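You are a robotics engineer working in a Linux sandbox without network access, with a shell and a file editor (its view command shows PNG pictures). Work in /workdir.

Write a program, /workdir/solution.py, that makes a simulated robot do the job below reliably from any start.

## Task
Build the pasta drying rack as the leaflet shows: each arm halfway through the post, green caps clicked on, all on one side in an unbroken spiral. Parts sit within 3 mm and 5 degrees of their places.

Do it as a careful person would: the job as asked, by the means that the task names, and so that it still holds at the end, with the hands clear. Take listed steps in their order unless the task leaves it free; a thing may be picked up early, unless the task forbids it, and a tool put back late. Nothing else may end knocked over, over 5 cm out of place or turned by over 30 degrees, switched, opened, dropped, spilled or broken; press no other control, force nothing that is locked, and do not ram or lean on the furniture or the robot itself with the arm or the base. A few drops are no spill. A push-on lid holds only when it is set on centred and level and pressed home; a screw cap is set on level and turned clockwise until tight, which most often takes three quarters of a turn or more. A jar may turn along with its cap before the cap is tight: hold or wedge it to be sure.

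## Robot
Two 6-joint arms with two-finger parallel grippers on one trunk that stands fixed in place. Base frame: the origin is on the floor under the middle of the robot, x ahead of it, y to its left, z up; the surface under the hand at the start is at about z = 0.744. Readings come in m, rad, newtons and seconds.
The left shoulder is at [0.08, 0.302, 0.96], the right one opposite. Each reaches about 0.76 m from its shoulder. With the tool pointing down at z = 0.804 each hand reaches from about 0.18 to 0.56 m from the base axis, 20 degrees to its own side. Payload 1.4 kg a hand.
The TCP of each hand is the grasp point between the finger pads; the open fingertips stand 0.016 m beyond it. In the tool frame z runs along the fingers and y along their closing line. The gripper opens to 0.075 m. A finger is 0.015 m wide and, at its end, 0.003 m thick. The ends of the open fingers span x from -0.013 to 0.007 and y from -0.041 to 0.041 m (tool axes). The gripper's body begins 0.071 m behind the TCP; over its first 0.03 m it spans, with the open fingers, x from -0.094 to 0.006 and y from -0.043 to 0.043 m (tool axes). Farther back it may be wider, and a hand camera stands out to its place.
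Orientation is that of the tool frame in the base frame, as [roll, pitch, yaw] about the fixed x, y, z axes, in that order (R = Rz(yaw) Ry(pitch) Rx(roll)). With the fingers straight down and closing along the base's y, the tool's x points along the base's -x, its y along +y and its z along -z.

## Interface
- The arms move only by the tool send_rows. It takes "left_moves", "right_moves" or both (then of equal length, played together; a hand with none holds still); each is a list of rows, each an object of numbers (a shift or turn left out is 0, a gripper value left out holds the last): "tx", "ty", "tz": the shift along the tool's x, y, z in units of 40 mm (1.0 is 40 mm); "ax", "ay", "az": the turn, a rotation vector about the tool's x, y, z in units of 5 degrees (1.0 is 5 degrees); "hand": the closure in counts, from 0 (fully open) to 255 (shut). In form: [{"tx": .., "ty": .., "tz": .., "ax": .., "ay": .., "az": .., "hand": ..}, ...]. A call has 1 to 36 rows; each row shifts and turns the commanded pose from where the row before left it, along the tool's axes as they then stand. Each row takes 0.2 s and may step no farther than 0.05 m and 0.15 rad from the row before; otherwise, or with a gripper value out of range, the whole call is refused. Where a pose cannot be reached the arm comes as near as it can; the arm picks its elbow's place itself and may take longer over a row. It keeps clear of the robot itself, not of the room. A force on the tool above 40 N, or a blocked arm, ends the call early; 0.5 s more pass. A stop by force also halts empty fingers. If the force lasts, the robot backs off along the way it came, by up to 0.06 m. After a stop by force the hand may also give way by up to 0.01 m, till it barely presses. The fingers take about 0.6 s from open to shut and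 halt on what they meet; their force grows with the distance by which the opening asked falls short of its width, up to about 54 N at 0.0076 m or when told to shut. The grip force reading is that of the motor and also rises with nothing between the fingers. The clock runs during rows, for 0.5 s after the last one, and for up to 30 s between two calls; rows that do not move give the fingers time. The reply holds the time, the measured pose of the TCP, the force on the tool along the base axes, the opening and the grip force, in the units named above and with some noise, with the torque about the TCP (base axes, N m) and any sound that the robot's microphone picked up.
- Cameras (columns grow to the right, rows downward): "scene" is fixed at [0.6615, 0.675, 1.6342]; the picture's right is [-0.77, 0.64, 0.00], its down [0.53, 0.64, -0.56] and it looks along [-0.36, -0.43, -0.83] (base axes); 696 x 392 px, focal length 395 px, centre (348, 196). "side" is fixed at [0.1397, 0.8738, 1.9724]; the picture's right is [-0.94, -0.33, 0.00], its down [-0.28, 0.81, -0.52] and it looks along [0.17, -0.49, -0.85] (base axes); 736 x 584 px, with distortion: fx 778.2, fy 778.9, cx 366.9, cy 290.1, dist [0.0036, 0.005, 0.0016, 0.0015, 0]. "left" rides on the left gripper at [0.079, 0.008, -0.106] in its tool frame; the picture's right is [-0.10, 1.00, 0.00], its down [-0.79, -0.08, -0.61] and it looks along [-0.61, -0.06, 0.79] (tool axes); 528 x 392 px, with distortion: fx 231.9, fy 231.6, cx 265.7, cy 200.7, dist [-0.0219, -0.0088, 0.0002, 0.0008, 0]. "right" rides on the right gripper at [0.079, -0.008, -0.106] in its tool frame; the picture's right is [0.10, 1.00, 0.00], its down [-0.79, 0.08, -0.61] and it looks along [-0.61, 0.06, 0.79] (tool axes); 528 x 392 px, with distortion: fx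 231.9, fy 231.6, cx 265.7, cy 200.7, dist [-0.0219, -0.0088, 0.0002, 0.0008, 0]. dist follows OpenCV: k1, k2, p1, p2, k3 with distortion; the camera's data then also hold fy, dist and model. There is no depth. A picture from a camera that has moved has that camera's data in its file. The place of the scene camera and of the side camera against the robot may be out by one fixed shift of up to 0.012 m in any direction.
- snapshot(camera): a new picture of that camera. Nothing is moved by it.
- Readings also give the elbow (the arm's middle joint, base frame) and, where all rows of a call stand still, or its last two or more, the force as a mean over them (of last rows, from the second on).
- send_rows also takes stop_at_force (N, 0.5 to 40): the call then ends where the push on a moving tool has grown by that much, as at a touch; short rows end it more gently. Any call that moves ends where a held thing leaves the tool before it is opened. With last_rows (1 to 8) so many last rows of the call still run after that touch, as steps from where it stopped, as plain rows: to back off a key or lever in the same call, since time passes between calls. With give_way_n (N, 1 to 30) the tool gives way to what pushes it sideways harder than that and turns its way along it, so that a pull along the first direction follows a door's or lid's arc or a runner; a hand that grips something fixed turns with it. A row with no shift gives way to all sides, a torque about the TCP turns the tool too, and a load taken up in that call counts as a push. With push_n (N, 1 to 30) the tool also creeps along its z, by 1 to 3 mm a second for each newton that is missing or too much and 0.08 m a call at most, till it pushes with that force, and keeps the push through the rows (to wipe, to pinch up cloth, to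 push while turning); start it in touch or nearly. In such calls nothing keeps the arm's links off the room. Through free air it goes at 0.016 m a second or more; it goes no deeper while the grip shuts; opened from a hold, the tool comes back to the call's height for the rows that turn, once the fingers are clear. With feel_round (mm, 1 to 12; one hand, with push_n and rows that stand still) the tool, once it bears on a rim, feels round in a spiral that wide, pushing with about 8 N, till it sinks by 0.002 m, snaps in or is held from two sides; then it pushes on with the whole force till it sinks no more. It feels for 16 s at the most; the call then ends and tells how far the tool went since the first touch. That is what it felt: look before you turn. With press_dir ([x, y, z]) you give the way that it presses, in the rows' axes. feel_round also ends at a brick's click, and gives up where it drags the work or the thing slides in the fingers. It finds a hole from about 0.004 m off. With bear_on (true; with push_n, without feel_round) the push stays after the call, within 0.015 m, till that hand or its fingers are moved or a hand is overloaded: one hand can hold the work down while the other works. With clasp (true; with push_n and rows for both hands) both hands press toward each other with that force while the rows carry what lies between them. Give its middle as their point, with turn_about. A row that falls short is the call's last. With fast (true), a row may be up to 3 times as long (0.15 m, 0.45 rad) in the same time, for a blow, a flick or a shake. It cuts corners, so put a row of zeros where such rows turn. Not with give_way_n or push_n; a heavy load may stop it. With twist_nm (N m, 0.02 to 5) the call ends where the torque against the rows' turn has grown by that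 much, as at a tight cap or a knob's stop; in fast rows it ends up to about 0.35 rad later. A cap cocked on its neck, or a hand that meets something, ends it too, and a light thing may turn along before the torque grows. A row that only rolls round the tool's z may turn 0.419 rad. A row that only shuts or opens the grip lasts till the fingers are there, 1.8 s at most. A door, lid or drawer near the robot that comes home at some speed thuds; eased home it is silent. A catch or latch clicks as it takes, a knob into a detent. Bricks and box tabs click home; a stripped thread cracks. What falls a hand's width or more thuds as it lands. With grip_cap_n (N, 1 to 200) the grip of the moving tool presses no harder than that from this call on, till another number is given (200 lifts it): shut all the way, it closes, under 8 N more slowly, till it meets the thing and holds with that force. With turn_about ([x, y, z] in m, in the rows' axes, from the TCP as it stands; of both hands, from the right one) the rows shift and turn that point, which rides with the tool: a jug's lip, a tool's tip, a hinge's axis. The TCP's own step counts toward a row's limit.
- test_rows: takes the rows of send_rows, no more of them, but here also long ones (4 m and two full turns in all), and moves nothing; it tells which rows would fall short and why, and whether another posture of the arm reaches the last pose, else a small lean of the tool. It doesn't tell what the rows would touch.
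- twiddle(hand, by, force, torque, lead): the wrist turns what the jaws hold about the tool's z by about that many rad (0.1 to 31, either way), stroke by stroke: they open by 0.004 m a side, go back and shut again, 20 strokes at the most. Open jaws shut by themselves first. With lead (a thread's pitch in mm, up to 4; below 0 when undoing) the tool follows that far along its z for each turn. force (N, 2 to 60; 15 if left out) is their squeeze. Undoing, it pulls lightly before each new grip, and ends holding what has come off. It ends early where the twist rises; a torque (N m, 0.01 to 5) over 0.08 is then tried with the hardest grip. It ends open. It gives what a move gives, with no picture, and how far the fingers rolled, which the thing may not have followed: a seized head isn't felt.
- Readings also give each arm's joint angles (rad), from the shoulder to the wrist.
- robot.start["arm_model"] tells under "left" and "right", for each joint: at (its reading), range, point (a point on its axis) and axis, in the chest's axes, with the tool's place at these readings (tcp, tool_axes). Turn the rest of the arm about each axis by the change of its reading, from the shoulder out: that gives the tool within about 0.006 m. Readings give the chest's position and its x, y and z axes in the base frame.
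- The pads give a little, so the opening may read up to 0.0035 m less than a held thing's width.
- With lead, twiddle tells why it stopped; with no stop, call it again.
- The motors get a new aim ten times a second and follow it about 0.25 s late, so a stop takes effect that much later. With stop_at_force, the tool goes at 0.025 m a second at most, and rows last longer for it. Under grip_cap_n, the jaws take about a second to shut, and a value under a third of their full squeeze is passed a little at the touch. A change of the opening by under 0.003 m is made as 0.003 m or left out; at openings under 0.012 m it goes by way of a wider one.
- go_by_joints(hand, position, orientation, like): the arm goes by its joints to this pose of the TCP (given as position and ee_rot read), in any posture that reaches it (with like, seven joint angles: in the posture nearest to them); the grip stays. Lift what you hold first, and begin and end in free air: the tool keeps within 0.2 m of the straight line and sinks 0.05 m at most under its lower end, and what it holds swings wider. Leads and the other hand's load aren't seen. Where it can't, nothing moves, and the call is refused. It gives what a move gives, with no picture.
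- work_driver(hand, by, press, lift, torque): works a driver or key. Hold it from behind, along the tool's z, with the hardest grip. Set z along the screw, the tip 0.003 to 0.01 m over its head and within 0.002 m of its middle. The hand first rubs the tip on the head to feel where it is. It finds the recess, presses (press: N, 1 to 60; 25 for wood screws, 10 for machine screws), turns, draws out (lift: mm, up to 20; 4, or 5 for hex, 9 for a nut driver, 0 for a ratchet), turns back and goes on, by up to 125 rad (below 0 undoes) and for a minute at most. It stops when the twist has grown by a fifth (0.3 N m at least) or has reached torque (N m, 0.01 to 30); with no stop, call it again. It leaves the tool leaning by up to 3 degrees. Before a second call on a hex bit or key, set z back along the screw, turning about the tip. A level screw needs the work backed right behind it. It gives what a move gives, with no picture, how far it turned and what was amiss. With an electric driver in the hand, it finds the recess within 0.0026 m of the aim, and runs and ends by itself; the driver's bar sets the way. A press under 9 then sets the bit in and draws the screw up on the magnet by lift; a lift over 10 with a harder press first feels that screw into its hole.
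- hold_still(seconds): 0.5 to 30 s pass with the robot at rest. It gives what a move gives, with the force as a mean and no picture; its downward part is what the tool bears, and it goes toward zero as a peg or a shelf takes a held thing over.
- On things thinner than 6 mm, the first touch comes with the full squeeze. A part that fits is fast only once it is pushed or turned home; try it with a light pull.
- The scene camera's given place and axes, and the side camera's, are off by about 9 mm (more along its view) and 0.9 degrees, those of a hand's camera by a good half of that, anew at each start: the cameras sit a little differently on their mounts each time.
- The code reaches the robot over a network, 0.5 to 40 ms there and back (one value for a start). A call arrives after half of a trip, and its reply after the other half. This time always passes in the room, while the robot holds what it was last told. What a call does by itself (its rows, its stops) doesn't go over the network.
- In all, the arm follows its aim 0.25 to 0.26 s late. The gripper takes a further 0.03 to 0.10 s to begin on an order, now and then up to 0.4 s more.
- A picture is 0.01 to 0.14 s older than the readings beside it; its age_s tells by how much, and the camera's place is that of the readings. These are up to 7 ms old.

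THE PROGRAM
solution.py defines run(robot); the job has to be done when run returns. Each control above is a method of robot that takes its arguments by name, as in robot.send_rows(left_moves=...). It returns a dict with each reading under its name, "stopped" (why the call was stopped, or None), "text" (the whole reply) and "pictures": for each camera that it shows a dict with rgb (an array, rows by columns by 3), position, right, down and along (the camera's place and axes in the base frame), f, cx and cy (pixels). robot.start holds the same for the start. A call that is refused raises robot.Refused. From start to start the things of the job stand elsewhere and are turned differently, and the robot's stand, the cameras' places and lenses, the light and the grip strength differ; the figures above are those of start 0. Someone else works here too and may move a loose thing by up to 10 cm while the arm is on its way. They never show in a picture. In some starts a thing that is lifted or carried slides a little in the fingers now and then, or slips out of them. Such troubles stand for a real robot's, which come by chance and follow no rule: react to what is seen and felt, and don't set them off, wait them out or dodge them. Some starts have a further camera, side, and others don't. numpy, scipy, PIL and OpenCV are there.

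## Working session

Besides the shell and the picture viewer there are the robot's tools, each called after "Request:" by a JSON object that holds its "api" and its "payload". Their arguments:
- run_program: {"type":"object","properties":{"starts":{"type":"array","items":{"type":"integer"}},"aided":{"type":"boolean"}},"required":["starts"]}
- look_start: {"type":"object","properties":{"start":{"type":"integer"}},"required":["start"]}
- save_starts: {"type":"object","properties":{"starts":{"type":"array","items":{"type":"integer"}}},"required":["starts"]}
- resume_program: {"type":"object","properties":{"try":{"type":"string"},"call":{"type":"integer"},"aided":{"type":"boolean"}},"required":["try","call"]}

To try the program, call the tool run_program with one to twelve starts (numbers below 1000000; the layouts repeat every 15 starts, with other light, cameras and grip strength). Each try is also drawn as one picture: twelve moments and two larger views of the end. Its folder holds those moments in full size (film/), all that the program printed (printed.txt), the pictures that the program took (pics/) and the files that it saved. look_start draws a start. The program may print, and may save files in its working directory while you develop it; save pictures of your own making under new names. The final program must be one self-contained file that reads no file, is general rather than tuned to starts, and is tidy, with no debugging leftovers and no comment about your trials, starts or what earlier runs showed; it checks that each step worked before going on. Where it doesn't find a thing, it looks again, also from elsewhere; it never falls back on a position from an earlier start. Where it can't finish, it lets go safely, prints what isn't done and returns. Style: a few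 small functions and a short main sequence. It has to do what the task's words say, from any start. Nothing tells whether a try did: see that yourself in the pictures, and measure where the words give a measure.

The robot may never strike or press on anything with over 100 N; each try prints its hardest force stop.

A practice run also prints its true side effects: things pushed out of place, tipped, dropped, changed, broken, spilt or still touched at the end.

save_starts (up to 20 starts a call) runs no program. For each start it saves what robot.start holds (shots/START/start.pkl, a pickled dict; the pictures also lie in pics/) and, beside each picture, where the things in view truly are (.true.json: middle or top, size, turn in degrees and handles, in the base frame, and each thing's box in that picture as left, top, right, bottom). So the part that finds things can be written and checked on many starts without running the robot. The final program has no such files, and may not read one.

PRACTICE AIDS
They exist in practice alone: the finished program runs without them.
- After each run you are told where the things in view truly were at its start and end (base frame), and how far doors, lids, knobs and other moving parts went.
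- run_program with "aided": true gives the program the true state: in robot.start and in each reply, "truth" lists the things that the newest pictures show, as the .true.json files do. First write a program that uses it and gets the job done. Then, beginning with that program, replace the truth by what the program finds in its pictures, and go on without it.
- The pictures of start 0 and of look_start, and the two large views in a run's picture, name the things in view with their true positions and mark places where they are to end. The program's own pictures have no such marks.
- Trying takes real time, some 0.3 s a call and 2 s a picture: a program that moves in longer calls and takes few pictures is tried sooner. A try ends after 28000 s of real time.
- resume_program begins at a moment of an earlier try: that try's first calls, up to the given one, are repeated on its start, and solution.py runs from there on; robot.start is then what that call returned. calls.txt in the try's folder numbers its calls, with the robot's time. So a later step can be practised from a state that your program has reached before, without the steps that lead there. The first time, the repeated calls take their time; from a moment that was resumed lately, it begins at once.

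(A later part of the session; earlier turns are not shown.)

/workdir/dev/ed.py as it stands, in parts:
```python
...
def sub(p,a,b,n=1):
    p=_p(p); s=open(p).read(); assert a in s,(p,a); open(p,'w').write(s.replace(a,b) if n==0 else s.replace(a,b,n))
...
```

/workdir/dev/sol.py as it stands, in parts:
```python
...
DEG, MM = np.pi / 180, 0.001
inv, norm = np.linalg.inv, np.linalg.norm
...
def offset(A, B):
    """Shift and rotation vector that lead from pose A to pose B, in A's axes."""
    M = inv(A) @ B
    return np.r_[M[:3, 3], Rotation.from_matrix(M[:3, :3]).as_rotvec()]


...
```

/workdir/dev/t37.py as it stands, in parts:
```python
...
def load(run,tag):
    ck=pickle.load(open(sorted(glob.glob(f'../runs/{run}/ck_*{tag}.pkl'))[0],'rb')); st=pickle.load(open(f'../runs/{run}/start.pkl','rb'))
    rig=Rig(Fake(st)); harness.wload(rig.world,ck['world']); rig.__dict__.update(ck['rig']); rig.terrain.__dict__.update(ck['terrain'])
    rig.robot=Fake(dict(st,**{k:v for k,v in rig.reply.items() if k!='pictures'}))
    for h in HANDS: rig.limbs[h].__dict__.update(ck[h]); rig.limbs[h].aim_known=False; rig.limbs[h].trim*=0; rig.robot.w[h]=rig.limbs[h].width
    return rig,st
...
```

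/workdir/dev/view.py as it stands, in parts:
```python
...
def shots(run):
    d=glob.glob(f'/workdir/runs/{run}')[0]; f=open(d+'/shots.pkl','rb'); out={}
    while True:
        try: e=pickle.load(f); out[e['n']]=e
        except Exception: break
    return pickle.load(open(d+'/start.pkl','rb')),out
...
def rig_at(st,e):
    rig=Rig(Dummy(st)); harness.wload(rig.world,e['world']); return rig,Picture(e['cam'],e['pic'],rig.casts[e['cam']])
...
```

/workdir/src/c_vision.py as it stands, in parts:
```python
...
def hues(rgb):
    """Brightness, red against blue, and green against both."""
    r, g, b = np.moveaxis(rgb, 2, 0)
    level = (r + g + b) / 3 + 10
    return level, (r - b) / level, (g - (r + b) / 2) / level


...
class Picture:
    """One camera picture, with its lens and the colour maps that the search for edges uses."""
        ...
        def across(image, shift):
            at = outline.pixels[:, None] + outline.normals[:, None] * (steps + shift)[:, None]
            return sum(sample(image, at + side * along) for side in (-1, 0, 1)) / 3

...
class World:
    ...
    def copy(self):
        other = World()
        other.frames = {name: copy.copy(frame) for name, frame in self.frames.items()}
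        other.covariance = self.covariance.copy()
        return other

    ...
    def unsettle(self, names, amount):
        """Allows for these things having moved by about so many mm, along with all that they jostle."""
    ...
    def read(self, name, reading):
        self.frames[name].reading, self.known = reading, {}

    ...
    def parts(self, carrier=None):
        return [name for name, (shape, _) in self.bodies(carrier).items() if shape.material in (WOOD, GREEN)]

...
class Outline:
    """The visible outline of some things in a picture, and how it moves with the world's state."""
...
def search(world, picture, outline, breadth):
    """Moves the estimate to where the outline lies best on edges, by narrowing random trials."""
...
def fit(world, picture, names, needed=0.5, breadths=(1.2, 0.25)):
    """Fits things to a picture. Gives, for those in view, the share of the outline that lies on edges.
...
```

View /workdir/tmp/a.png

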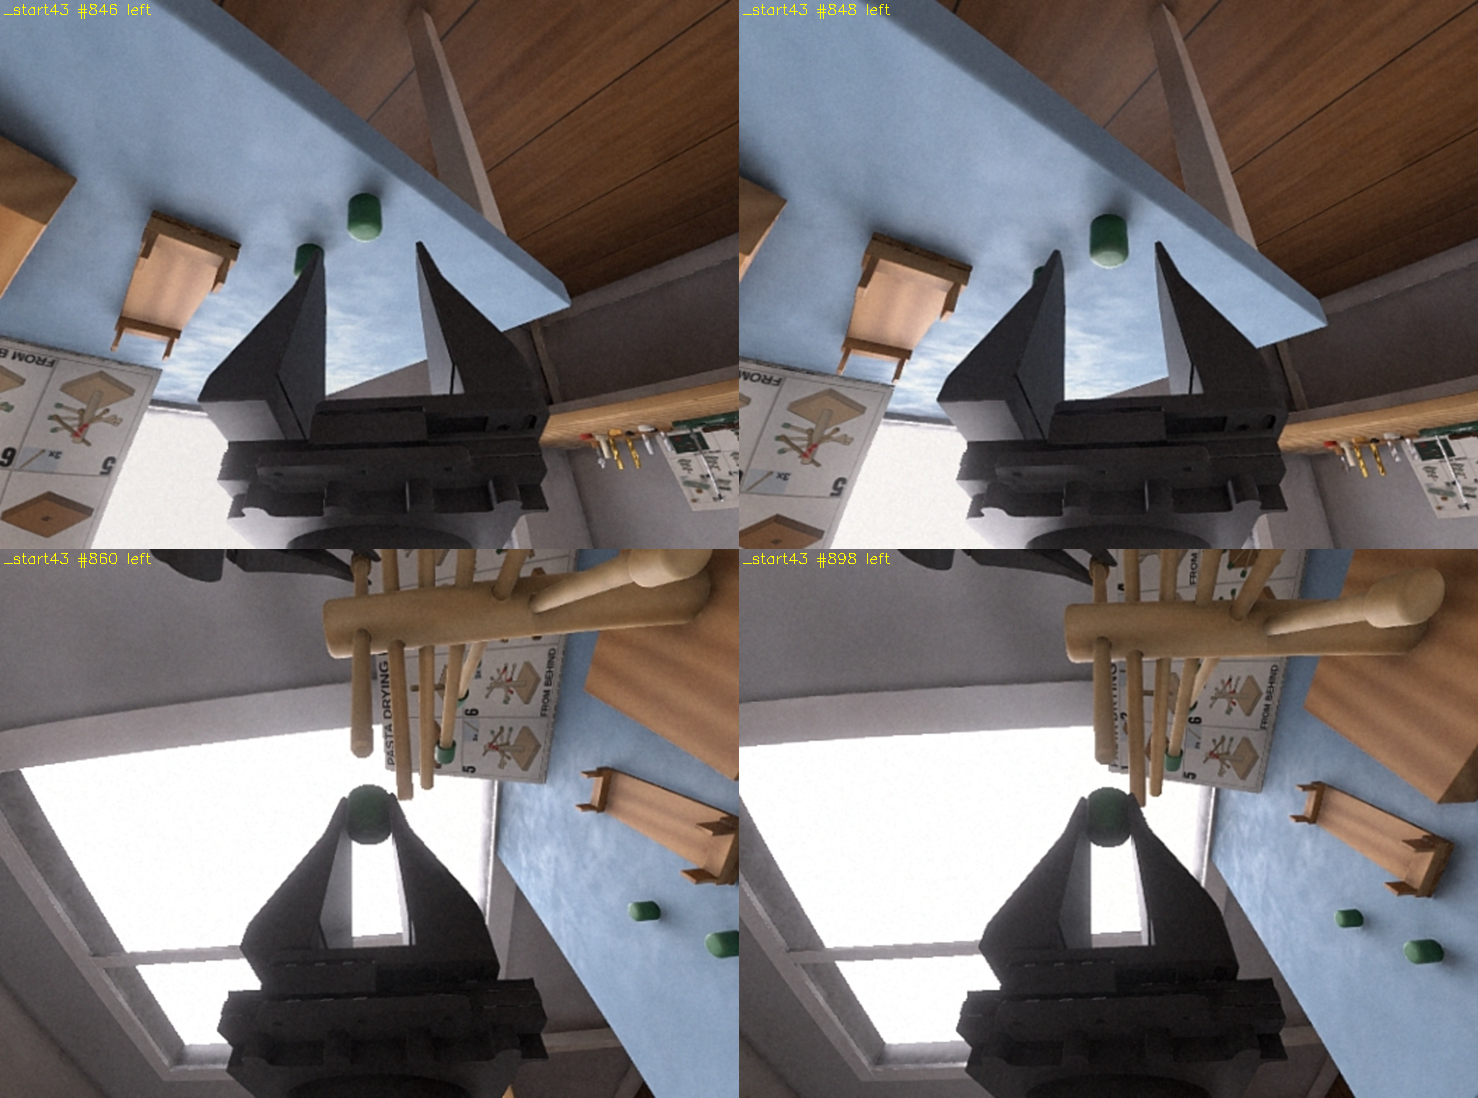

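```bash
cd /workdir && cat src/c_vision.py; cat dev/view.py
```

```text
# ---------------------------------------------------------------- pictures

GAMMA = 1.5
OPPONENT = np.array([[0.3, 0.6, 0.1], [0.7, 0, -0.7], [-0.7, 1.4, -0.7]]).T
DIRECTIONS = 12


def sample(image, pixels):
    return cv2.remap(image, pixels.astype(np.float32), None, cv2.INTER_LINEAR, borderMode=cv2.BORDER_REPLICATE)


def hues(rgb):
    """Brightness, red against blue, and green against both."""
    r, g, b = np.moveaxis(rgb, 2, 0)
    level = (r + g + b) / 3 + 10
    return level, (r - b) / level, (g - (r + b) / 2) / level


def colour_cast(data):
    """How much too warm a camera's colours are, going by the blue of the table."""
    warmth = hues(cv2.blur(np.asarray(data["rgb"], np.float32), (7, 7)))[1]
    return float(np.clip(np.percentile(warmth, 3) + 0.31, -0.15, 0.1))


class Picture:
    """One camera picture, with its lens and the colour maps that the search for edges uses."""

    def __init__(self, camera, data, cast=0.0):
        self.camera = camera + " camera"
        axes = Rotation.from_matrix(np.array([data["right"], data["down"], data["along"]]).T)
        self.given_pose = pose(data["position"], axes.as_rotvec())
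        self.focal = np.array([data["f"], data.get("fy", data["f"])])
        self.centre = np.array([data["cx"], data["cy"]]) - 0.5
        self.distortion = data.get("dist", np.zeros(5))
        self.rgb = np.asarray(data["rgb"], np.float32)
        self.size = np.array(self.rgb.shape[1::-1])
        self.light = cv2.GaussianBlur((self.rgb / 255) ** GAMMA, (0, 0), 0.7)
        level, warmth, green = hues(cv2.GaussianBlur(self.rgb, (0, 0), 0.8))
        self.material = np.dstack([(warmth - cast - 0.06) / 0.18, (green - np.maximum(warmth / 2 - 0.03, 0.045)) / 0.1,
                                   (140 - level) / 50, np.minimum(cast - warmth - 0.09, 0.16 - green) / 0.1]).clip(0, 1)

    def project(self, points):
        """Pixels of points given in the camera's axes; those outside its cone land far away."""
        k1, k2, p1, p2, k3 = self.distortion
        x, y = points[:, :2].T / np.maximum(points[:, 2], 1e-4)
        r2 = x * x + y * y
        gain = 1 + r2 * (k1 + r2 * (k2 + r2 * k3))
        lens = np.c_[x * gain + 2 * p1 * x * y + p2 * (r2 + 2 * x * x),
                     y * gain + p1 * (r2 + 2 * y * y) + 2 * p2 * x * y]
        return np.where((r2 < 2.9)[:, None], lens * self.focal + self.centre, -1e3)

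    def holds(self, pixels, border=4):
        return ((pixels > border) & (pixels < self.size - 1 - border)).all(1)

    def edge_distance(self):
        """Quarter pixels to the nearest edge, and to the nearest change of material, by material and direction."""
        colours = cv2.GaussianBlur(self.rgb, (0, 0), 0.9) @ OPPONENT
        dx, dy = (cv2.Sobel(colours, -1, i, 1 - i).astype(np.int16) for i in (1, 0))
        rows, columns = np.nonzero(cv2.Canny(dx, dy, 20, 36, L2gradient=True)[3:-3, 3:-3]) + np.array(3)
        slopes = np.dstack([dx[rows, columns], dy[rows, columns]]).astype(float)
        normals = unit(slopes[np.arange(len(rows)), norm(slopes, axis=2).argmax(1)])
        normals, rows, columns = np.vstack([normals, -normals]), np.tile(rows, 2), np.tile(columns, 2)
        right, down = np.rint(2.2 * normals.T).astype(int)
        inner, outer = self.material[rows - down, columns - right], self.material[rows + down, columns + right]
        maps = np.ones((2, BLUE, DIRECTIONS, *self.size[::-1]), np.uint8)
        for direction in range(DIRECTIONS):
            facing = np.abs(wrap(heading(normals.T) - direction * 2 * np.pi / DIRECTIONS)) < 27 * DEG
            for change, material in np.ndindex(2, BLUE):
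                chosen = facing & (inner[:, material] - change * outer[:, material] > 0.4)
                plane = maps[change, material, direction]
                plane[rows[chosen], columns[chosen]] = 0
                plane[:] = np.minimum(cv2.distanceTransform(plane, cv2.DIST_L2, 3), 63) * 4
        return maps

    def edge_profiles(self, outline, steps):
        """The picture's slope at these steps across each outline point, and how like the thing's border it is."""
        along = outline.normals[:, None, ::-1] * [1.2, -1.2]

        def across(image, shift):
            at = outline.pixels[:, None] + outline.normals[:, None] * (steps + shift)[:, None]
            return sum(sample(image, at + side * along) for side in (-1, 0, 1)) / 3

        outer, inner = across(self.light, 0.75), across(self.light, -0.75)
        slope = norm((outer - inner) @ OPPONENT, axis=2)
        contrast = 255 * norm((outer ** (1 / GAMMA) - inner ** (1 / GAMMA)) @ OPPONENT, axis=2)
        peak = slope >= cv2.dilate(slope, np.ones((1, 5)))
        peak[:, [0, -1]] = False
        inside, outside = (across(self.material, shift)[np.arange(len(slope)), :, outline.materials]
                           for shift in (-2, 2))
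        return slope, peak * inside * (1 - 0.3 * outside) * np.clip((contrast - 3.5) / (contrast + 6), 0, 1)


# ---------------------------------------------------------------- where everything is

def spread(shift, turn):
    """Six standard deviations from a shift in mm and a turn in degrees (one or three of each)."""
    return np.r_[np.ones(3) * shift * MM, np.ones(3) * turn * DEG]


def twists(T):
    """The 6 x 6 matrix that carries (shift, turn) from the axes of T to those of its parent."""
    R, M = T[:3, :3], np.zeros((6, 6))
    x, y, z = T[:3, 3]
    M[:3, :3] = M[3:, 3:] = R
    M[:3, 3:] = np.array([[0, -z, y], [z, 0, -x], [-y, x, 0]]) @ R
    return M


class Frame:
    def __init__(self, index):
        self.slot = slice(6 * index, 6 * index + 6)
        self.parent = self.shape = self.seat = None
        self.reading = self.local = np.eye(4)


class World:
    """A tree of frames (joints, cameras, parts) whose errors one Kalman filter estimates together."""

    SIZE = 6 * 46

    def __init__(self):
        self.frames, self.known = {}, {}
        self.error, self.covariance = np.zeros(self.SIZE), np.zeros((self.SIZE, self.SIZE))

    def copy(self):
        other = World()
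        other.frames = {name: copy.copy(frame) for name, frame in self.frames.items()}
        other.covariance = self.covariance.copy()
        return other

    def become(self, other):
        self.frames, self.covariance, self.known = other.frames, other.covariance, {}

    def put(self, name, parent, local, doubt=np.zeros(6), shape=None):
        """Creates a frame, or places it anew and forgets what was known of it."""
        frame = self.frames.setdefault(name, Frame(len(self.frames)))
        frame.parent, frame.local, frame.shape, frame.seat = parent, local, shape or frame.shape, None
        self.covariance[frame.slot] = self.covariance[:, frame.slot] = 0
        self.loosen(name, doubt)

    def relabel(self, name, change):
        """Moves a frame by a change in its own axes, keeping what is known of its errors."""
        frame, carry = self.frames[name], twists(inv(change))
        self.covariance[frame.slot] = carry @ self.covariance[frame.slot]
        self.covariance[:, frame.slot] = self.covariance[:, frame.slot] @ carry.T
        frame.local, self.known = frame.local @ change, {}

    def loosen(self, name, doubt, about=None):
        """Allows for an unknown motion of a frame, along and round the axes of the pose about."""
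        slot = self.frames[name].slot
        motion = np.diag(doubt) if about is None else twists(inv(self[name]) @ about) * doubt
        self.covariance[slot, slot] += motion @ motion.T
        self.known = {}

    def attach(self, name, parent):
        """Lets a frame ride on another parent from now on, keeping what is known of its pose."""
        frame, (T, moves), (carrier, carrier_moves) = self.frames[name], self.locate(name), self.locate(parent)
        change = np.eye(self.SIZE)
        change[frame.slot] = twists(inv(T)) @ (moves - carrier_moves)
        self.covariance = change @ self.covariance @ change.T
        frame.parent, frame.local, self.known = parent, inv(carrier) @ T, {}

    def seat(self, name, parent, local, play):
        """Takes in that a part has come to rest on another, within some play of this pose."""
        self.attach(name, parent)
        self.frames[name].seat = parent, local, play
        self.constrain(name, parent, self[parent] @ local, 1.5 * play, self[parent] @ local)

    def unsettle(self, names, amount):
        """Allows for these things having moved by about so many mm, along with all that they jostle."""
        shaken = {carrier for name in names for carrier in self.carriers(name)}
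        for name in sorted(shaken.union(self.on("post") if "post" in shaken else [])):
            parent, seat = self.frames[name].parent, self.frames[name].seat
            if parent in HANDS:
                slid = min(amount, self.frames[name].shape.radius / 4 / MM)
                doubt = slid * spread((1, 0.1, 1), 0.1) + amount * spread(0, 0.7 * Y)
                self.loosen(name, doubt, about=self[parent] @ pose(PINCH))
            elif seat:
                self.loosen(name, np.minimum(amount * spread(1, 0.4), seat[2]))
                self.seat(name, *seat)
            else:
                self.loosen(name, amount * spread((1, 1, 0), 0.4 * Z), about=pose(self[name][:3, 3]))

    def carriers(self, name):
        """A thing and those that it rests on, down to the table or a hand."""
        return [] if name in (*HANDS, "table") else [name] + self.carriers(self.frames[name].parent)

    def on(self, parent):
        return [name for name in self.parts() if self.frames[name].parent == parent]

    def read(self, name, reading):
        self.frames[name].reading, self.known = reading, {}

    def locate(self, name):
        """A frame's pose, and its twist for a change of each number of the state."""
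        if name is None:
            return np.eye(4), np.zeros((6, self.SIZE))
        if name not in self.known:
            frame = self.frames[name]
            T, moves = self.locate(frame.parent)
            T, moves = T @ frame.reading @ frame.local @ pose(*self.error[frame.slot].reshape(2, 3)), moves.copy()
            moves[:, frame.slot] = twists(T)
            self.known[name] = T, moves
        return self.known[name]

    def __getitem__(self, name):
        return self.locate(name)[0]

    def doubt(self, name):
        return np.sqrt(self.covariance.diagonal()[self.frames[name].slot].clip(0))

    def rides_on(self, name, carrier):
        return name == carrier or name is not None and self.rides_on(self.frames[name].parent, carrier)

    def bodies(self, carrier=None):
        return {name: (frame.shape, self[name]) for name, frame in self.frames.items()
                if frame.shape and self.rides_on(name, carrier)}

    def parts(self, carrier=None):
        return [name for name, (shape, _) in self.bodies(carrier).items() if shape.material in (WOOD, GREEN)]

    def assume(self, error):
        self.error, self.known = error, {}

    def solve(self, jacobian, misfit):
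        """State error and covariance after measurements that are scaled to unit noise."""
        used = np.flatnonzero(np.abs(jacobian).sum(0) * self.covariance.diagonal() > 0)
        J, P = jacobian[:, used], self.covariance[:, used]
        gain = P @ inv(np.eye(len(used)) + J.T @ J @ P[used])
        return gain @ (J.T @ misfit), self.covariance - gain @ (J.T @ J) @ P.T

    def commit(self, error, covariance):
        for frame in self.frames.values():
            frame.local = frame.local @ pose(*error[frame.slot].reshape(2, 3))
        self.covariance = (covariance + covariance.T) / 2
        self.assume(np.zeros(self.SIZE))

    def constrain(self, name, other, wanted, doubt, about):
        """Takes in that a frame has the wanted pose against another, within doubt along the axes of about."""
        (T, moves), other_moves = self.locate(name), self.locate(other)[1]
        jacobian = twists(inv(about)) @ (moves - other_moves)
        self.commit(*self.solve(jacobian / doubt[:, None], offset(about, wanted @ inv(T) @ about) / doubt))

    def hidden(self, eye, points, shapes=None):
        """Which of the points something (of one of these shapes) covers, seen from eye."""
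        covered, rays = np.zeros(len(points), bool), unit(points - eye)
        for shape, T in self.bodies().values():
            if shapes and shape not in shapes:
                continue
            towards = apply(T, shape.centre) - eye
            near = ~covered & (towards @ towards - np.maximum(rays @ towards, 0) ** 2 < shape.radius**2)
            if near.any():
                local = apply(inv(T), np.vstack([eye, points[near]]))
                covered[near] = np.any([s.hides(local[0], local[1:]) for s in shape.solids], axis=0)
        return covered


# ---------------------------------------------------------------- fitting outlines to pictures

class Outline:
    """The visible outline of some things in a picture, and how it moves with the world's state."""

    def __init__(self, world, picture, names):
        camera, camera_moves = world.locate(picture.camera)
        eye, to_camera = camera[:3, 3], inv(camera)
        edges = [self.edges_in_view(world.frames[name].shape, world[name], picture, camera) for name in names]
        owners = np.repeat(np.arange(len(names)), [len(e) for e in edges])
        points, first, second = np.vstack(edges).transpose(1, 0, 2)
        facing = np.sum(first * (eye - points), axis=1, keepdims=True) > 0
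        front, back = np.where(facing, first, second), np.where(facing, second, first)
        along = np.cross(front, back)
        out = unit(np.cross(along, points - eye))
        out *= np.sign(np.sum(out * np.cross(along, front), axis=1, keepdims=True))
        pixels = picture.project(apply(to_camera, points))
        slope = np.stack([picture.project(apply(to_camera, points + 1e-5 * axis)) - pixels
                          for axis in (X, Y, Z)], axis=2) / 1e-5
        normals = unit(np.einsum("nij,nj->ni", slope, along)[:, ::-1] * [1, -1])
        scale = np.einsum("ni,nij,nj->n", normals, slope, out)[:, None]
        lifted = points + (unit(eye - points) + front) * 0.0003
        beside = 2 * out / np.maximum(np.abs(scale), 1)
        beside += front * np.maximum(-np.sum(beside * front, axis=1, keepdims=True), 0)
        materials = np.array([world.frames[name].shape.material for name in names])[owners]
        beyond = eye + 2 * unit(lifted + beside - eye)
        seen = ~world.hidden(eye, np.vstack([lifted, lifted + beside])).reshape(2, -1).any(0)
        seen[materials == BLACK] &= ~world.hidden(eye, beyond[materials == BLACK], FINGERS.values())
        self.owners, self.pixels, self.normals = owners[seen], pixels[seen], (normals * np.sign(scale))[seen]
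        self.materials = materials[seen]
        glossy_end = np.sum(front * np.array([world[name][:3, 2] for name in names])[owners], axis=1)[seen] > 0.5
        wood_behind = world.hidden(eye, beyond[seen], (POST, ARM))
        self.faint = (self.materials == WOOD) & wood_behind | (self.materials == GREEN) & glossy_end
        slope = np.dstack([slope, np.cross(points[:, None], slope)])[seen]
        self.motion = np.vstack([slope[self.owners == i] @ (world.locate(name)[1] - camera_moves)
                                 for i, name in enumerate(names)])
        self.points, self.out, self.scale = points[seen], out[seen], np.abs(scale[seen, 0])  # DEV

    @staticmethod
    def edges_in_view(shape, T, picture, camera):
        edges = shape.outline(apply(inv(T), camera[:3, 3])) @ T[:3, :3].T
        edges[:, 0] += T[:3, 3]
        pixels = picture.project(apply(inv(camera), edges[:, 0]))
        keep = np.unique(np.round(pixels / 4) @ [1, 1000], return_index=True)[1]
        return edges[keep[picture.holds(pixels[keep])]]


def search(world, picture, outline, breadth):
    """Moves the estimate to where the outline lies best on edges, by narrowing random trials."""
    random, weights = np.random.default_rng(0), np.bincount(outline.owners)[outline.owners] ** -0.5
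    rows = random.choice(len(weights), min(len(weights), 250), replace=False, p=weights / weights.sum())
    motion = outline.motion[rows].reshape(-1, world.SIZE)
    used = np.flatnonzero(np.abs(motion).sum(0) * world.covariance.diagonal() > 0)
    values, vectors = np.linalg.eigh(world.covariance[np.ix_(used, used)])
    root = world.covariance[:, used] @ vectors[:, values > 1e-12] / np.sqrt(values[values > 1e-12])
    values, modes = np.linalg.eigh((motion @ root).T @ (motion @ root) / len(rows))
    reach = np.percentile(norm(motion @ root, axis=1), 90) * breadth
    if reach < 0.7 or values.max() <= 0.04:
        return
    basis, sizes = root @ modes[:, values > 0.04], np.sqrt(values[values > 0.04])
    effect = (motion @ basis).T
    here = np.linalg.lstsq(effect.T, motion @ world.error, rcond=None)[0]
    directions = np.rint(heading(outline.normals[rows].T) * DIRECTIONS / 2 / np.pi).astype(int) % DIRECTIONS
    trials = random.normal(size=(2000, len(sizes))) * breadth
    for blur in np.geomspace(max(reach / 2.5, 1.6), 1.1, 8):
        pixels = outline.pixels[rows] + (trials @ effect).reshape(len(trials), -1, 2)
        x, y = np.clip(np.rint(pixels), 0, picture.size - 1).astype(int).transpose(2, 0, 1)
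        nearness = np.exp(-0.5 * (np.arange(256) / 4 / blur) ** 2)
        edge, border = nearness[picture.edge_distance[:, outline.materials[rows], directions, y, x]].mean(2)
        best = trials[np.argsort(0.002 * np.sum((trials + here) ** 2, axis=1) - 0.6 * edge - 0.4 * border)[:25]]
        step = np.minimum(1.2 * blur / sizes / np.sqrt(len(sizes)), 0.6)
        trials = np.vstack([best, np.repeat(best, 16, axis=0) + random.normal(size=(400, len(sizes))) * step])
    world.assume(world.error + basis @ best[0])


def refine(world, picture, outline):
    """One Gauss-Newton step toward the nearest edges; gives the covariance and each point's miss."""
    steps = np.arange(-4, 4.1, 0.5)
    slope, strength = picture.edge_profiles(outline, steps)
    rows, best = np.arange(len(strength)), np.argmax(strength * np.exp(-steps**2 / 12), axis=1)
    before, at, after = (slope[rows, np.clip(best + i, 0, len(steps) - 1)] for i in (-1, 0, 1))
    miss = steps[best] + 0.25 * (after - before) / np.maximum(2 * at - before - after, 1e-4)
    miss = np.where(strength[rows, best] > 0.06, miss, 9)
    jacobian = np.einsum("ni,nij->nj", outline.normals, outline.motion)
    misfit = miss + jacobian @ world.error
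    shared_bias = np.c_[0.3 * (outline.owners[:, None] == np.unique(outline.owners)), 0.15 * outline.normals]
    for tolerance in (4.0, 2.5, 1.8):
        weight = np.clip(1 - (miss / tolerance) ** 2, 0, 1) * strength[rows, best] / 0.7
        ways, sizes, _ = np.linalg.svd(shared_bias * weight[:, None], full_matrices=False)
        system = np.c_[jacobian, misfit] * weight[:, None]
        system -= ways * (1 - 1 / np.hypot(1, sizes)) @ (ways.T @ system)
        error, covariance = world.solve(system[:, :-1], system[:, -1])
        miss = misfit - jacobian @ error
    world.assume(error)
    return covariance, miss


def fit(world, picture, names, needed=0.5, breadths=(1.2, 0.25)):
    """Fits things to a picture. Gives, for those in view, the share of the outline that lies on edges.

    Only things that reach the needed share change the estimate."""
    trial = world.copy()
    for breadth in (*breadths, None, None):
        outline = Outline(trial, picture, names)
        if len(outline.pixels) < 6:
            return {}
        if breadth:
            search(trial, picture, outline, breadth)
        else:
            covariance, miss = refine(trial, picture, outline)
    hits, points = np.abs(miss) < 1.2, {name: outline.owners == i for i, name in enumerate(names)}
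    weights = np.where(outline.faint & ~hits, 0.25, 1)
    shares = {name: np.average(hits[own], weights=weights[own]) for name, own in points.items() if own.sum() >= 6}
    good = [name for name in shares if shares[name] >= needed]
    TRACE(trial, picture, names, outline, miss, shares)  # DEV
    if len(good) == len(shares) > 0:
        world.commit(trial.error, covariance)
    elif sum(points[name].sum() for name in good) > 0.35 * len(miss):
        shares.update(fit(world, picture, good, needed, breadths))
    else:
        shares = {name: min(share, 0.9 * needed) for name, share in shares.items()}
    return shares


def fit_nearby(world, picture, name):
    """Seeks a thing near its expected place: alone, and together with all that it is joined to."""
    for amount, sought in itertools.product((3, 9), (world.parts(world.carriers(name)[-1]), [name])):
        trial = world.copy()
        trial.unsettle([name], amount)
        if fit(trial, picture, sought, needed=0.6).get(name, 0) >= 0.6:
            world.become(trial)
            return True
    return False


def slid_to_fit(world, picture, name, amount):
    """How well a rod fits a picture if it may slide lengthwise by about so many mm, and the world in which it has."""
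    trial = world.copy()
    trial.loosen(name, spread(amount * Z, 0))
    return min(fit(trial, picture, trial.parts(name)).values(), default=0), trial
def TRACE(*args): pass  # DEV
"""python3 view.py RUN "[call numbers]" cols scale [fit|raw|pre] [crop]: overlays of the program's pictures -> tmp/a.png"""
from cal import *
import cal,harness,glob
def shots(run):
    d=glob.glob(f'/workdir/runs/{run}')[0]; f=open(d+'/shots.pkl','rb'); out={}
    while True:
        try: e=pickle.load(f); out[e['n']]=e
        except Exception: break
    return pickle.load(open(d+'/start.pkl','rb')),out
class Dummy:
    def __init__(s,st): s.start=st
def rig_at(st,e):
    rig=Rig(Dummy(st)); harness.wload(rig.world,e['world']); return rig,Picture(e['cam'],e['pic'],rig.casts[e['cam']])
if __name__=='__main__':
    ims=[]; mode=sys.argv[5] if len(sys.argv)>5 else 'fit'; sc=float(sys.argv[4]); crop=eval(sys.argv[6]) if len(sys.argv)>6 else None
    for run,idx in zip(sys.argv[1].split(','),sys.argv[2].split(';')):
      st,S=shots(run)
      for n in eval(idx):
        rig,p=rig_at(st,S[n]); w=rig.world
        if mode=='pre': dots(p,Outline(w,p,w.parts()).pixels,(0,255,255))
        if mode=='fit': fit(w,p,[k for k in w.parts()],0.0)
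        im=canvas(p)
        if crop: im=im[crop[1]*3:crop[3]*3,crop[0]*3:crop[2]*3]
        im=cv2.resize(im,None,fx=sc/3,fy=sc/3,interpolation=cv2.INTER_AREA); cv2.putText(im,f'{run[-8:]} #{n} {S[n]["cam"]}',(3,14),0,.5,(0,255,255),1); ims.append(im)
    sheet(ims,int(sys.argv[3]))
def hit(w,p,name,px,z):
    T=inv(w[name])@w[p.camera]; xy=cv2.undistortPoints(np.array([[px]],float),np.array([[p.focal[0],0,p.centre[0]],[0,p.focal[1],p.centre[1]],[0,0,1]]),np.array(p.distortion,float))[0,0]
    d=T[:3,:3]@np.r_[xy,1]; return (T[:3,3]+d*(z*MM-T[2,3])/d[2])/MM
```

```bash
cd /workdir/dev && cat > t52.py <<'E'
from view import *
st,S=shots('027_start43')
np.set_printoptions(linewidth=200,precision=2,suppress=True)
for n in (860,898,868,871):
    rig,p=rig_at(st,S[n]); w=rig.world
    o=Outline(w,p,['cap 3']); print(n,len(o.pixels), 'cast',rig.casts)
    c=o.pixels.mean(0).astype(int)
    lv,wa,gr=hues(cv2.GaussianBlur(p.rgb,(0,0),0.8))
    ys=np.arange(c[1]-24,c[1]+25,3)
    print(' lvl',lv[ys,c[0]].astype(int)); print(' warm',wa[ys,c[0]]); print(' green',gr[ys,c[0]]); print(' mat',p.material[ys,c[0],1])
E
python3 t52.py; python3 view.py "027_start43" "[860,898,868,871]" 4 4 pre "[215,140,315,240]"
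```

```text
860 20 cast {'scene': -0.03612905740737915, 'right': -0.013210862874984741, 'left': 0.054188072681427, 'side': 0.03438770771026611}
 lvl [264 262 123 100  89  81  77  74  73  71  73  72  72  79  83 100 209]
 warm [ 0.   -0.   -0.02 -0.04 -0.04 -0.04 -0.03 -0.05 -0.05 -0.04 -0.03 -0.03 -0.02 -0.05 -0.04 -0.03 -0.  ]
 green [ 0.   -0.    0.02  0.03  0.06  0.07  0.08  0.1   0.09  0.08  0.09  0.07  0.02  0.01 -0.02 -0.02 -0.01]
 mat [0.   0.   0.   0.   0.13 0.27 0.31 0.57 0.49 0.39 0.43 0.2  0.   0.   0.   0.   0.  ]
898 17 cast {'scene': -0.03612905740737915, 'right': -0.013210862874984741, 'left': 0.054188072681427, 'side': 0.03438770771026611}
 lvl [264 263 261 111  92  82  75  70  69  67  67  66  64  66  70  79  93]
 warm [ 0.    0.01  0.01 -0.02 -0.04 -0.03 -0.03 -0.04 -0.04 -0.02 -0.03 -0.03 -0.01 -0.04 -0.03 -0.01 -0.02]
 green [ 0.    0.01  0.    0.02  0.05  0.07  0.1   0.11  0.13  0.14  0.12  0.09  0.06  0.01  0.01  0.01 -0.01]
 mat [0.   0.   0.   0.   0.03 0.23 0.59 0.66 0.88 1.   0.74 0.48 0.12 0.   0.   0.   0.  ]
868 19 cast {'scene': -0.03612905740737915, 'right': -0.013210862874984741, 'left': 0.054188072681427, 'side': 0.03438770771026611}
 lvl [83 78 43 45 44 46 46 44 44 44 45 42 55 64 73 78 83]
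 warm [ 0.19  0.1  -0.1  -0.1  -0.12 -0.13 -0.11 -0.14 -0.13 -0.11 -0.06 -0.09 -0.04 -0.04 -0.02 -0.03  0.07]
 green [-0.04  0.08  0.54  0.55  0.57  0.51  0.54  0.56  0.55  0.52  0.41  0.34  0.14  0.05  0.03  0.   -0.03]
 mat [0.   0.36 1.   1.   1.   1.   1.   1.   1.   1.   1.   1.   0.91 0.04 0.   0.   0.  ]
871 19 cast {'scene': -0.03612905740737915, 'right': -0.013210862874984741, 'left': 0.054188072681427, 'side': 0.03438770771026611}
 lvl [201 199  63  51  51  52  51  52  53  54  64  58  81 139 164 191 225]
 warm [-0.23 -0.21 -0.23 -0.1  -0.11 -0.11 -0.14 -0.11 -0.09 -0.08 -0.03 -0.05 -0.06 -0.04 -0.04 -0.03 -0.08]
 green [-0.02 -0.    0.29  0.48  0.48  0.49  0.48  0.46  0.45  0.44  0.29  0.3   0.14  0.03  0.01  0.   -0.  ]
 mat [0.   0.   1.   1.   1.   1.   1.   1.   1.   1.   1.   1.   0.95 0.   0.   0.   0.  ]
```

View /workdir/tmp/a.png

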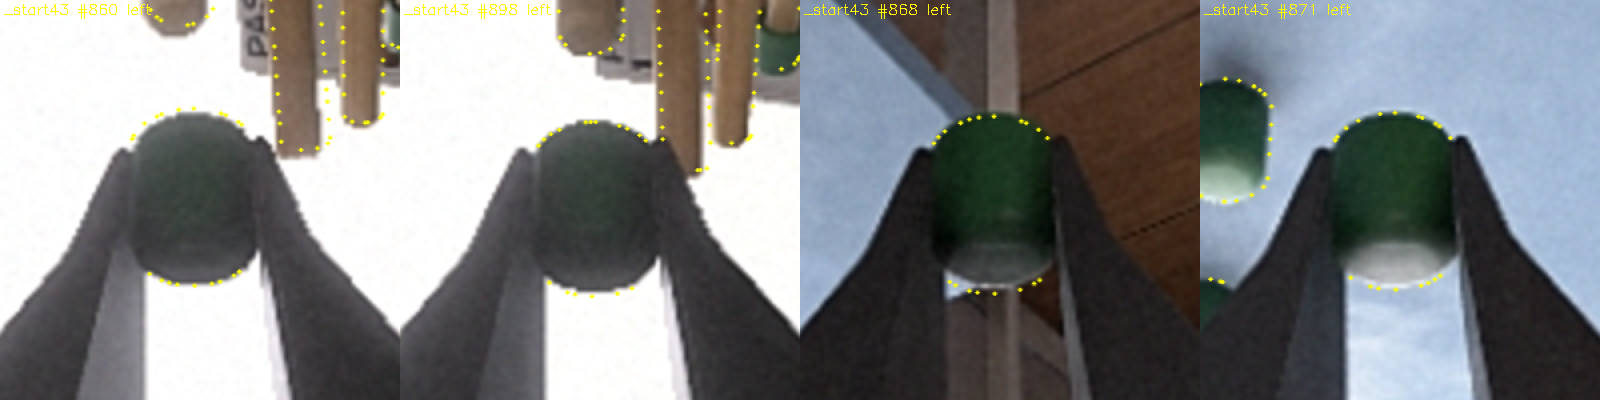

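```bash
cd /workdir/dev && cat > t53.py <<'E'
import glob,re,collections
rows=[]
for d in sorted(glob.glob('/workdir/runs/02[2-7]_*')):
    try: L=open(d+'/out.txt').read().splitlines()
    except Exception: continue
    cap=None
    for l in L:
        m=re.search(r'best put on cap (\d)',l)
        if m: cap=m[1]
        if 'squeeze' in l or 'SETBACK' in l: cap=None
        m=re.search(r'see#(\d+) left',l)
        if m and cap:
            s=re.search(r' c'+cap+r':(\d+)',l)
            rows.append((int(s[1]) if s else -1,d.split('/')[-1],int(m[1]),cap))
print(len(rows),sorted(collections.Counter(r[0]//10*10 for r in rows).items()))
low=collections.defaultdict(list)
for r in rows:
    if r[0]<62: low[r[1]].append((r[2],r[0]))
for k,v in low.items(): print(k,v)
import pickle; pickle.dump(rows,open('/workdir/tmp/caprows.pkl','wb'))
E
python3 t53.py; ls /workdir/runs/02[2-7]*/shots.pkl | wc -l; df -h /workdir | tail -1; cat e; grep -n "material" ../src/e_find.py
```

```text
787 [(0, 6), (30, 2), (40, 1), (50, 13), (60, 25), (70, 53), (80, 221), (90, 260), (100, 206)]
022_start16 [(193, 60)]
022_start18 [(304, 57), (308, 60), (313, 57), (639, 61), (643, 60), (647, 60)]
022_start27 [(318, 57), (322, 48), (322, 36), (322, 37), (340, 59), (351, 54)]
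022_start34 [(841, 60), (845, 60), (849, 59)]
022_start55 [(733, 58)]
022_start58 [(579, 57)]
022_start80 [(353, 60)]
022_start81 [(347, 53), (351, 58), (356, 60), (751, 58), (755, 58), (759, 58)]
027_start43 [(860, 0), (898, 0), (932, 0), (981, 0), (1032, 0), (1081, 0)]
62
/dev/vda        252G   23G   60G  28% /
#!/bin/bash
# edit script from stdin (kept in tmp/edit.py), then build
[ "$1" = again ] || { echo "import sys; sys.path.insert(0,'/workdir/dev')"; echo "from ed import *"; cat; } > /workdir/tmp/edit.py
rm -rf /workdir/tmp/src_bak; cp -r /workdir/src /workdir/tmp/src_bak
python3 /workdir/tmp/edit.py 2>&1 | tail -4 | cut -c1-300; [ ${PIPESTATUS[0]} = 0 ] || { cp /workdir/tmp/src_bak/* /workdir/src/; exit 1; }
python3 /workdir/dev/build.py && python3 -m py_compile /workdir/solution.py
60:def likely_spots(materials, seen, bodies, turns):
61:    """The places where the footprint of these bodies shows in its material, with bare table round it."""
62:    materials = materials * grown(hull(~grown(materials[..., BLUE] < 0.7, 0.011)), 0.03)[..., None]
67:        filled = mean_under(materials[..., bodies[-1][0].material] + np.float32(0.3) * ~seen, inner)
68:        bare = mean_under(materials[..., BLUE] + np.float32(0.4) * ~seen, grown(inner, 0.036) & ~grown(inner, 0.016))
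95:    view = from_above(world, picture, picture.material, np.mean([apply(T, shape.centre)[2] for shape, T in low]))
102:    materials, seen = from_above(world, picture, picture.material, floor + CAP_HALF * MM)
103:    materials[..., BLUE] += materials[..., WOOD] * grown(footprint(world.bodies("table").values()), 0.02)
104:    spots = likely_spots(materials, seen, [(world.frames[name].shape, STANDING)], [0])
111:    shape, paleness = world.frames[name].shape, picture.light[..., 1] * picture.material[..., WOOD]
194:    end, shaft = sample(picture.material, pixels.reshape(2, -1, 2))[..., WOOD].sum(1)
214:        blue = from_above(world, picture, picture.material, 0)[0][..., BLUE] > 0.5
```

```bash
cd /workdir && cat dev/ed.py | head -30; dev/e <<'E'
sub('c','''                                   (140 - level) / 50, np.minimum(cast - warmth - 0.09, 0.16 - green) / 0.1]).clip(0, 1)
''','''                                   (140 - level) / 50, np.minimum(cast - warmth - 0.09, 0.16 - green) / 0.1]).clip(0, 1)
        backlit = (cv2.dilate(level, np.ones((9, 9))) > 245) & (level < 160)
        self.rim_material = np.maximum(self.material, 0.5 * np.float32(backlit[..., None]))
''')
sub('c','''        inner, outer = self.material[rows - down, columns - right], self.material[rows + down, columns + right]
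''','''        inner, outer = (self.rim_material[rows + side * down, columns + side * right] for side in (-1, 1))
''')
sub('c','(across(self.material, shift)','(across(self.rim_material, shift)')
sub('c','''"""One camera picture, with its lens and the colour maps that the search for edges uses."""''','''"""One camera picture, with its lens and maps of the materials; against the light, a rim may be of any."""''')
E
cd dev; cat > t54.py <<'E'
from view import *
import collections
rows=pickle.load(open('/workdir/tmp/caprows.pkl','rb'))
by=collections.defaultdict(list)
for r in rows: by[r[1]].append(r)
for run,rs in by.items():
    try: st,S=shots(run)
    except Exception as e: continue
    out=[]
    for sh,_,n,cap in rs:
        if n not in S: continue
        try: rig,p=rig_at(st,S[n])
        except Exception as e: print(run,'x',repr(e)[:60]); break
        w=rig.world; name='cap '+cap
        o=Outline(w,p,w.parts())
        px=np.rint(o.pixels-2*o.normals).astype(int)
        if not (p.rim_material!=p.material)[px[:,1],px[:,0]][np.arange(len(px)),o.materials].sum()>2: continue
        a=w.copy(); a.unsettle([name],1); b=a.copy()
        s1=fit(a,p,a.parts()).get(name,-1)
        p2=Picture(S[n]['cam'],S[n]['pic'],rig.casts[S[n]['cam']]); p2.rim_material=p2.material
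        s0=fit(b,p2,b.parts()).get(name,-1)
        out.append((n,int(s0*100),int(s1*100),np.round(offset(inv(b['left'])@b[name],inv(a['left'])@a[name])[:3]/MM,1).tolist()))
    if out: print(run,out)
E
time python3 t54.py | cut -c1-420
```

```text
import glob
def _p(p): return glob.glob(f'/workdir/src/{p}_*.py')[0] if len(p)==1 else p
def sub(p,a,b,n=1):
    p=_p(p); s=open(p).read(); assert a in s,(p,a); open(p,'w').write(s.replace(a,b) if n==0 else s.replace(a,b,n))
def cut(p,a,b,new):
    p=_p(p); s=open(p).read(); i=s.index(a); j=s.index(b,i) if b else len(s); open(p,'w').write(s[:i]+new+s[j:])
   left  b:99 p:95 c0:99 c2:86 a0:92 a1:92 a2:100 a3:94 a4:100 a5:100
   left  b:99 p:94 c0:99 c2:87 a0:92 a1:92 a2:100 a3:94 a4:100 a5:100
   left  b:99 p:91 c0:99 c2:100 a0:94 a1:93 a2:100 a3:100 a4:100 a5:92
   left  b:99 p:90 c0:99 c2:100 a0:94 a1:85 a2:100 a3:100 a4:100 a5:100
   left  b:100 p:91 c0:100 c2:100 a0:97 a1:92 a2:100 a3:93 a4:93 a5:90
   left  b:100 p:95 c0:100 c2:100 a0:97 a1:92 a2:100 a3:96 a4:93 a5:90
022_start16 [(246, 86, 86, [-0.0, 0.0, 0.0]), (252, 100, 100, [-0.0, 0.0, 0.0]), (254, 100, 100, [0.0, -0.0, 0.0])]
   left  b:100 p:89 c2:100 c3:100 c5:73 a0:95 a1:100 a2:94 a3:98 a4:96 a5:100
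   left  b:100 p:88 c2:100 c3:100 c5:73 a0:95 a1:100 a2:92 a3:98 a4:96 a5:100
023_start3001 [(368, 100, 100, [0.0, 0.0, -0.0])]
   left  b:100 p:100 c0:89 c1:80 c2:44 c3:97 c4:100 a0:97 a1:100 a2:89 a3:87 a4:98 a5:95
   left  b:100 p:100 c0:89 c1:80 c3:97 c4:100 a0:95 a1:92 a2:86 a3:87 a4:98 a5:97
   left  b:100 p:100 c0:89 c1:75 c2:44 c3:97 c4:100 a0:95 a1:92 a2:86 a3:85 a4:98 a5:97
   left  b:100 p:100 c0:89 c1:75 c3:97 c4:100 a0:97 a1:100 a2:90 a3:88 a4:98 a5:94
026_start45005 [(654, 75, 80, [0.0, -0.0, 0.0])]
   left  b:99 p:90 c0:100 c1:100 a0:89 a1:90 a2:100 a3:95
   left  b:99 p:91 c0:100 c1:100 a0:89 a1:91 a2:100 a3:95
   left  b:97 p:97 c0:100 c1:98 a0:97 a1:94 a2:100 a3:67
   left  b:97 p:95 c0:100 c1:98 a0:97 a1:93 a2:100 a3:67
   left  b:98 p:58 c0:24 c1:100 a0:94 a1:91 a2:55
   left  b:98 p:42 c1:100 a0:88 a1:91 a2:52
   left  b:97 c1:100 a0:90 a1:93 a2:96
   left  b:99 p:97 c0:100 c1:100 a0:94 a1:94 a2:100
026_start46011 [(493, 100, 100, [-0.0, -0.0, -0.0]), (510, 97, 97, [0.0, 0.0, -0.0]), (561, 100, 100, [-0.1, -0.1, 0.1])]
   left  b:100 p:96 c0:93 c1:88 c4:97 a0:96 a1:99 a2:81 a3:96 a4:96 a5:96
   left  b:100 p:96 c0:71 c1:88 c4:97 a0:97 a1:100 a2:81 a3:96 a4:96 a5:96
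   left  b:100 p:95 c0:99 c1:88 c4:100 a0:94 a1:96 a2:83 a3:98 a4:97 a5:93
   left  b:100 p:95 c0:82 c1:88 c4:100 a0:94 a1:96 a2:83 a3:98 a4:97 a5:93
026_start49016 [(622, 71, 93, [0.1, -0.0, -0.1]), (628, 81, 98, [0.2, -0.0, -0.2])]
   left  b:100 p:84 c0:100 a0:94 a1:81 a2:88
   left  b:100 p:84 c0:99 a0:94 a1:84 a2:90
   left  b:100 p:85 c0:86 c1:17 c3:99 a0:92 a1:99 a2:92 a3:87 a4:96 a5:91
   left  b:100 p:86 c0:86 c3:99 a0:93 a1:99 a2:92 a3:87 a4:96 a5:91
   left  b:100 p:86 c0:86 c1:17 c3:85 a0:93 a1:98 a2:92 a3:87 a4:96 a5:91
   left  b:100 p:85 c0:86 c3:85 a0:92 a1:99 a2:91 a3:87 a4:96 a5:91
   left  b:100 p:87 c0:88 c1:0 c3:100 a0:93 a1:94 a2:84 a3:94 a4:92 a5:95
   left  b:100 p:87 c0:88 c3:100 a0:93 a1:94 a2:86 a3:94 a4:92 a5:95
   left  b:100 p:87 c0:88 c1:0 c3:85 a0:93 a1:94 a2:86 a3:94 a4:92 a5:95
   left  b:100 p:88 c0:88 c3:87 a0:93 a1:94 a2:85 a3:94 a4:92 a5:95
   left  b:100 p:92 c0:78 c1:0 c3:100 a0:88 a1:98 a2:80 a3:95 a4:93 a5:97
   left  b:100 p:92 c0:78 c3:100 a0:88 a1:98 a2:78 a3:95 a4:93 a5:97
   left  b:100 p:92 c0:78 c1:0 c3:85 a0:88 a1:98 a2:80 a3:94 a4:92 a5:97
   left  b:100 p:92 c0:75 c3:85 a0:88 a1:98 a2:80 a3:95 a4:92 a5:97
027_start133 [(490, 98, 100, [0.1, -0.1, -0.1]), (922, 85, 98, [0.2, -0.1, -0.3]), (926, 87, 100, [0.2, -0.1, -0.2]), (931, 85, 100, [0.5, -0.2, -0.5])]
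   left  b:100 p:97 c0:70 c2:57 c4:96 a0:92 a1:100 a2:88 a3:98 a4:99 a5:98
   left  b:100 p:97 c0:70 c2:57 c4:87 a0:91 a1:100 a2:88 a3:98 a4:99 a5:98
027_start29 [(668, 87, 95, [0.0, -0.0, -0.1])]
   left  b:100 p:82 c0:98 c3:99 c4:100 a0:96 a1:95 a2:89
   left  b:100 p:83 c0:86 c3:99 c4:100 a0:95 a1:95 a2:89
   left  b:100 p:83 c0:98 c3:99 c4:100 a0:94 a1:88 a2:76
   left  b:100 p:84 c0:85 c3:99 c4:100 a0:95 a1:88 a2:76
   left  b:100 p:84 c0:94 c3:100 c4:100 a0:91 a1:82 a2:85
   left  b:100 p:81 c0:80 c3:100 c4:100 a0:91 a1:82 a2:85
   left  b:100 p:94 c0:62 c1:29 c3:100 c4:98 c5:100 a0:97 a1:96 a2:99 a3:97 a4:100 a5:96
   left  b:100 p:93 c0:62 c3:100 c4:98 c5:100 a0:97 a1:96 a2:99 a3:97 a4:100 a5:96
   left  b:100 p:93 c0:62 c1:29 c3:0 c4:96 c5:100 a0:97 a1:96 a2:99 a3:97 a4:100 a5:96
   left  b:100 p:91 c0:75 c4:98 c5:100 a0:97 a1:96 a2:98 a3:97 a4:100 a5:96
   left  b:98 p:88 c0:80 c3:100 c4:99 c5:100 a0:98 a1:84 a2:96 a3:88 a4:99 a5:91
   left  b:98 p:88 c0:80 c3:0 c4:99 c5:100 a0:97 a1:86 a2:96 a3:88 a4:99 a5:94
   left  b:98 p:87 c0:89 c4:99 c5:100 a0:98 a1:85 a2:96 a3:88 a4:99 a5:91
   left  b:100 p:94 c0:67 c3:100 c4:100 c5:100 a0:99 a1:90 a2:99 a3:94 a4:92 a5:96
   left  b:100 p:94 c0:67 c3:0 c4:100 c5:99 a0:99 a1:90 a2:99 a3:95 a4:93 a5:96
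   left  b:100 p:93 c0:67 c4:100 c5:98 a0:99 a1:90 a2:99 a3:94 a4:92 a5:96
   left  b:98 p:94 c0:78 c3:100 c4:100 c5:100 a0:94 a1:81 a2:92 a3:90 a4:97 a5:92
   left  b:98 p:94 c0:78 c3:0 c4:100 c5:100 a0:94 a1:81 a2:92 a3:90 a4:94 a5:92
   left  b:100 p:94 c0:78 c4:100 c5:100 a0:94 a1:81 a2:92 a3:90 a4:97 a5:92
   left  b:100 p:90 c0:91 c3:99 c4:99 c5:100 a0:96 a1:92 a2:96 a3:92 a4:97 a5:96
   left  b:100 p:91 c0:91 c3:0 c4:99 c5:100 a0:97 a1:92 a2:97 a3:93 a4:97 a5:96
   left  b:100 p:91 c0:80 c4:98 c5:100 a0:94 a1:91 a2:95 a3:92 a4:97 a5:96
027_start43 [(410, 85, 98, [0.1, -0.0, -0.1]), (414, 85, 98, [-0.0, 0.1, 0.1]), (422, 80, 93, [-0.0, 0.0, 0.0]), (860, 0, 100, [0.5, -0.5, 0.0]), (898, 0, 100, [0.0, 0.0, -0.5]), (932, 0, 100, [0.6, -0.4, 0.2]), (1032, 0, 100, [0.4, 0.1, 0.0]), (1081, 0, 98, [1.3, 0.2, 1.1])]
real	1m37.831s
user	1m17.611s
sys	0m2.770s
```

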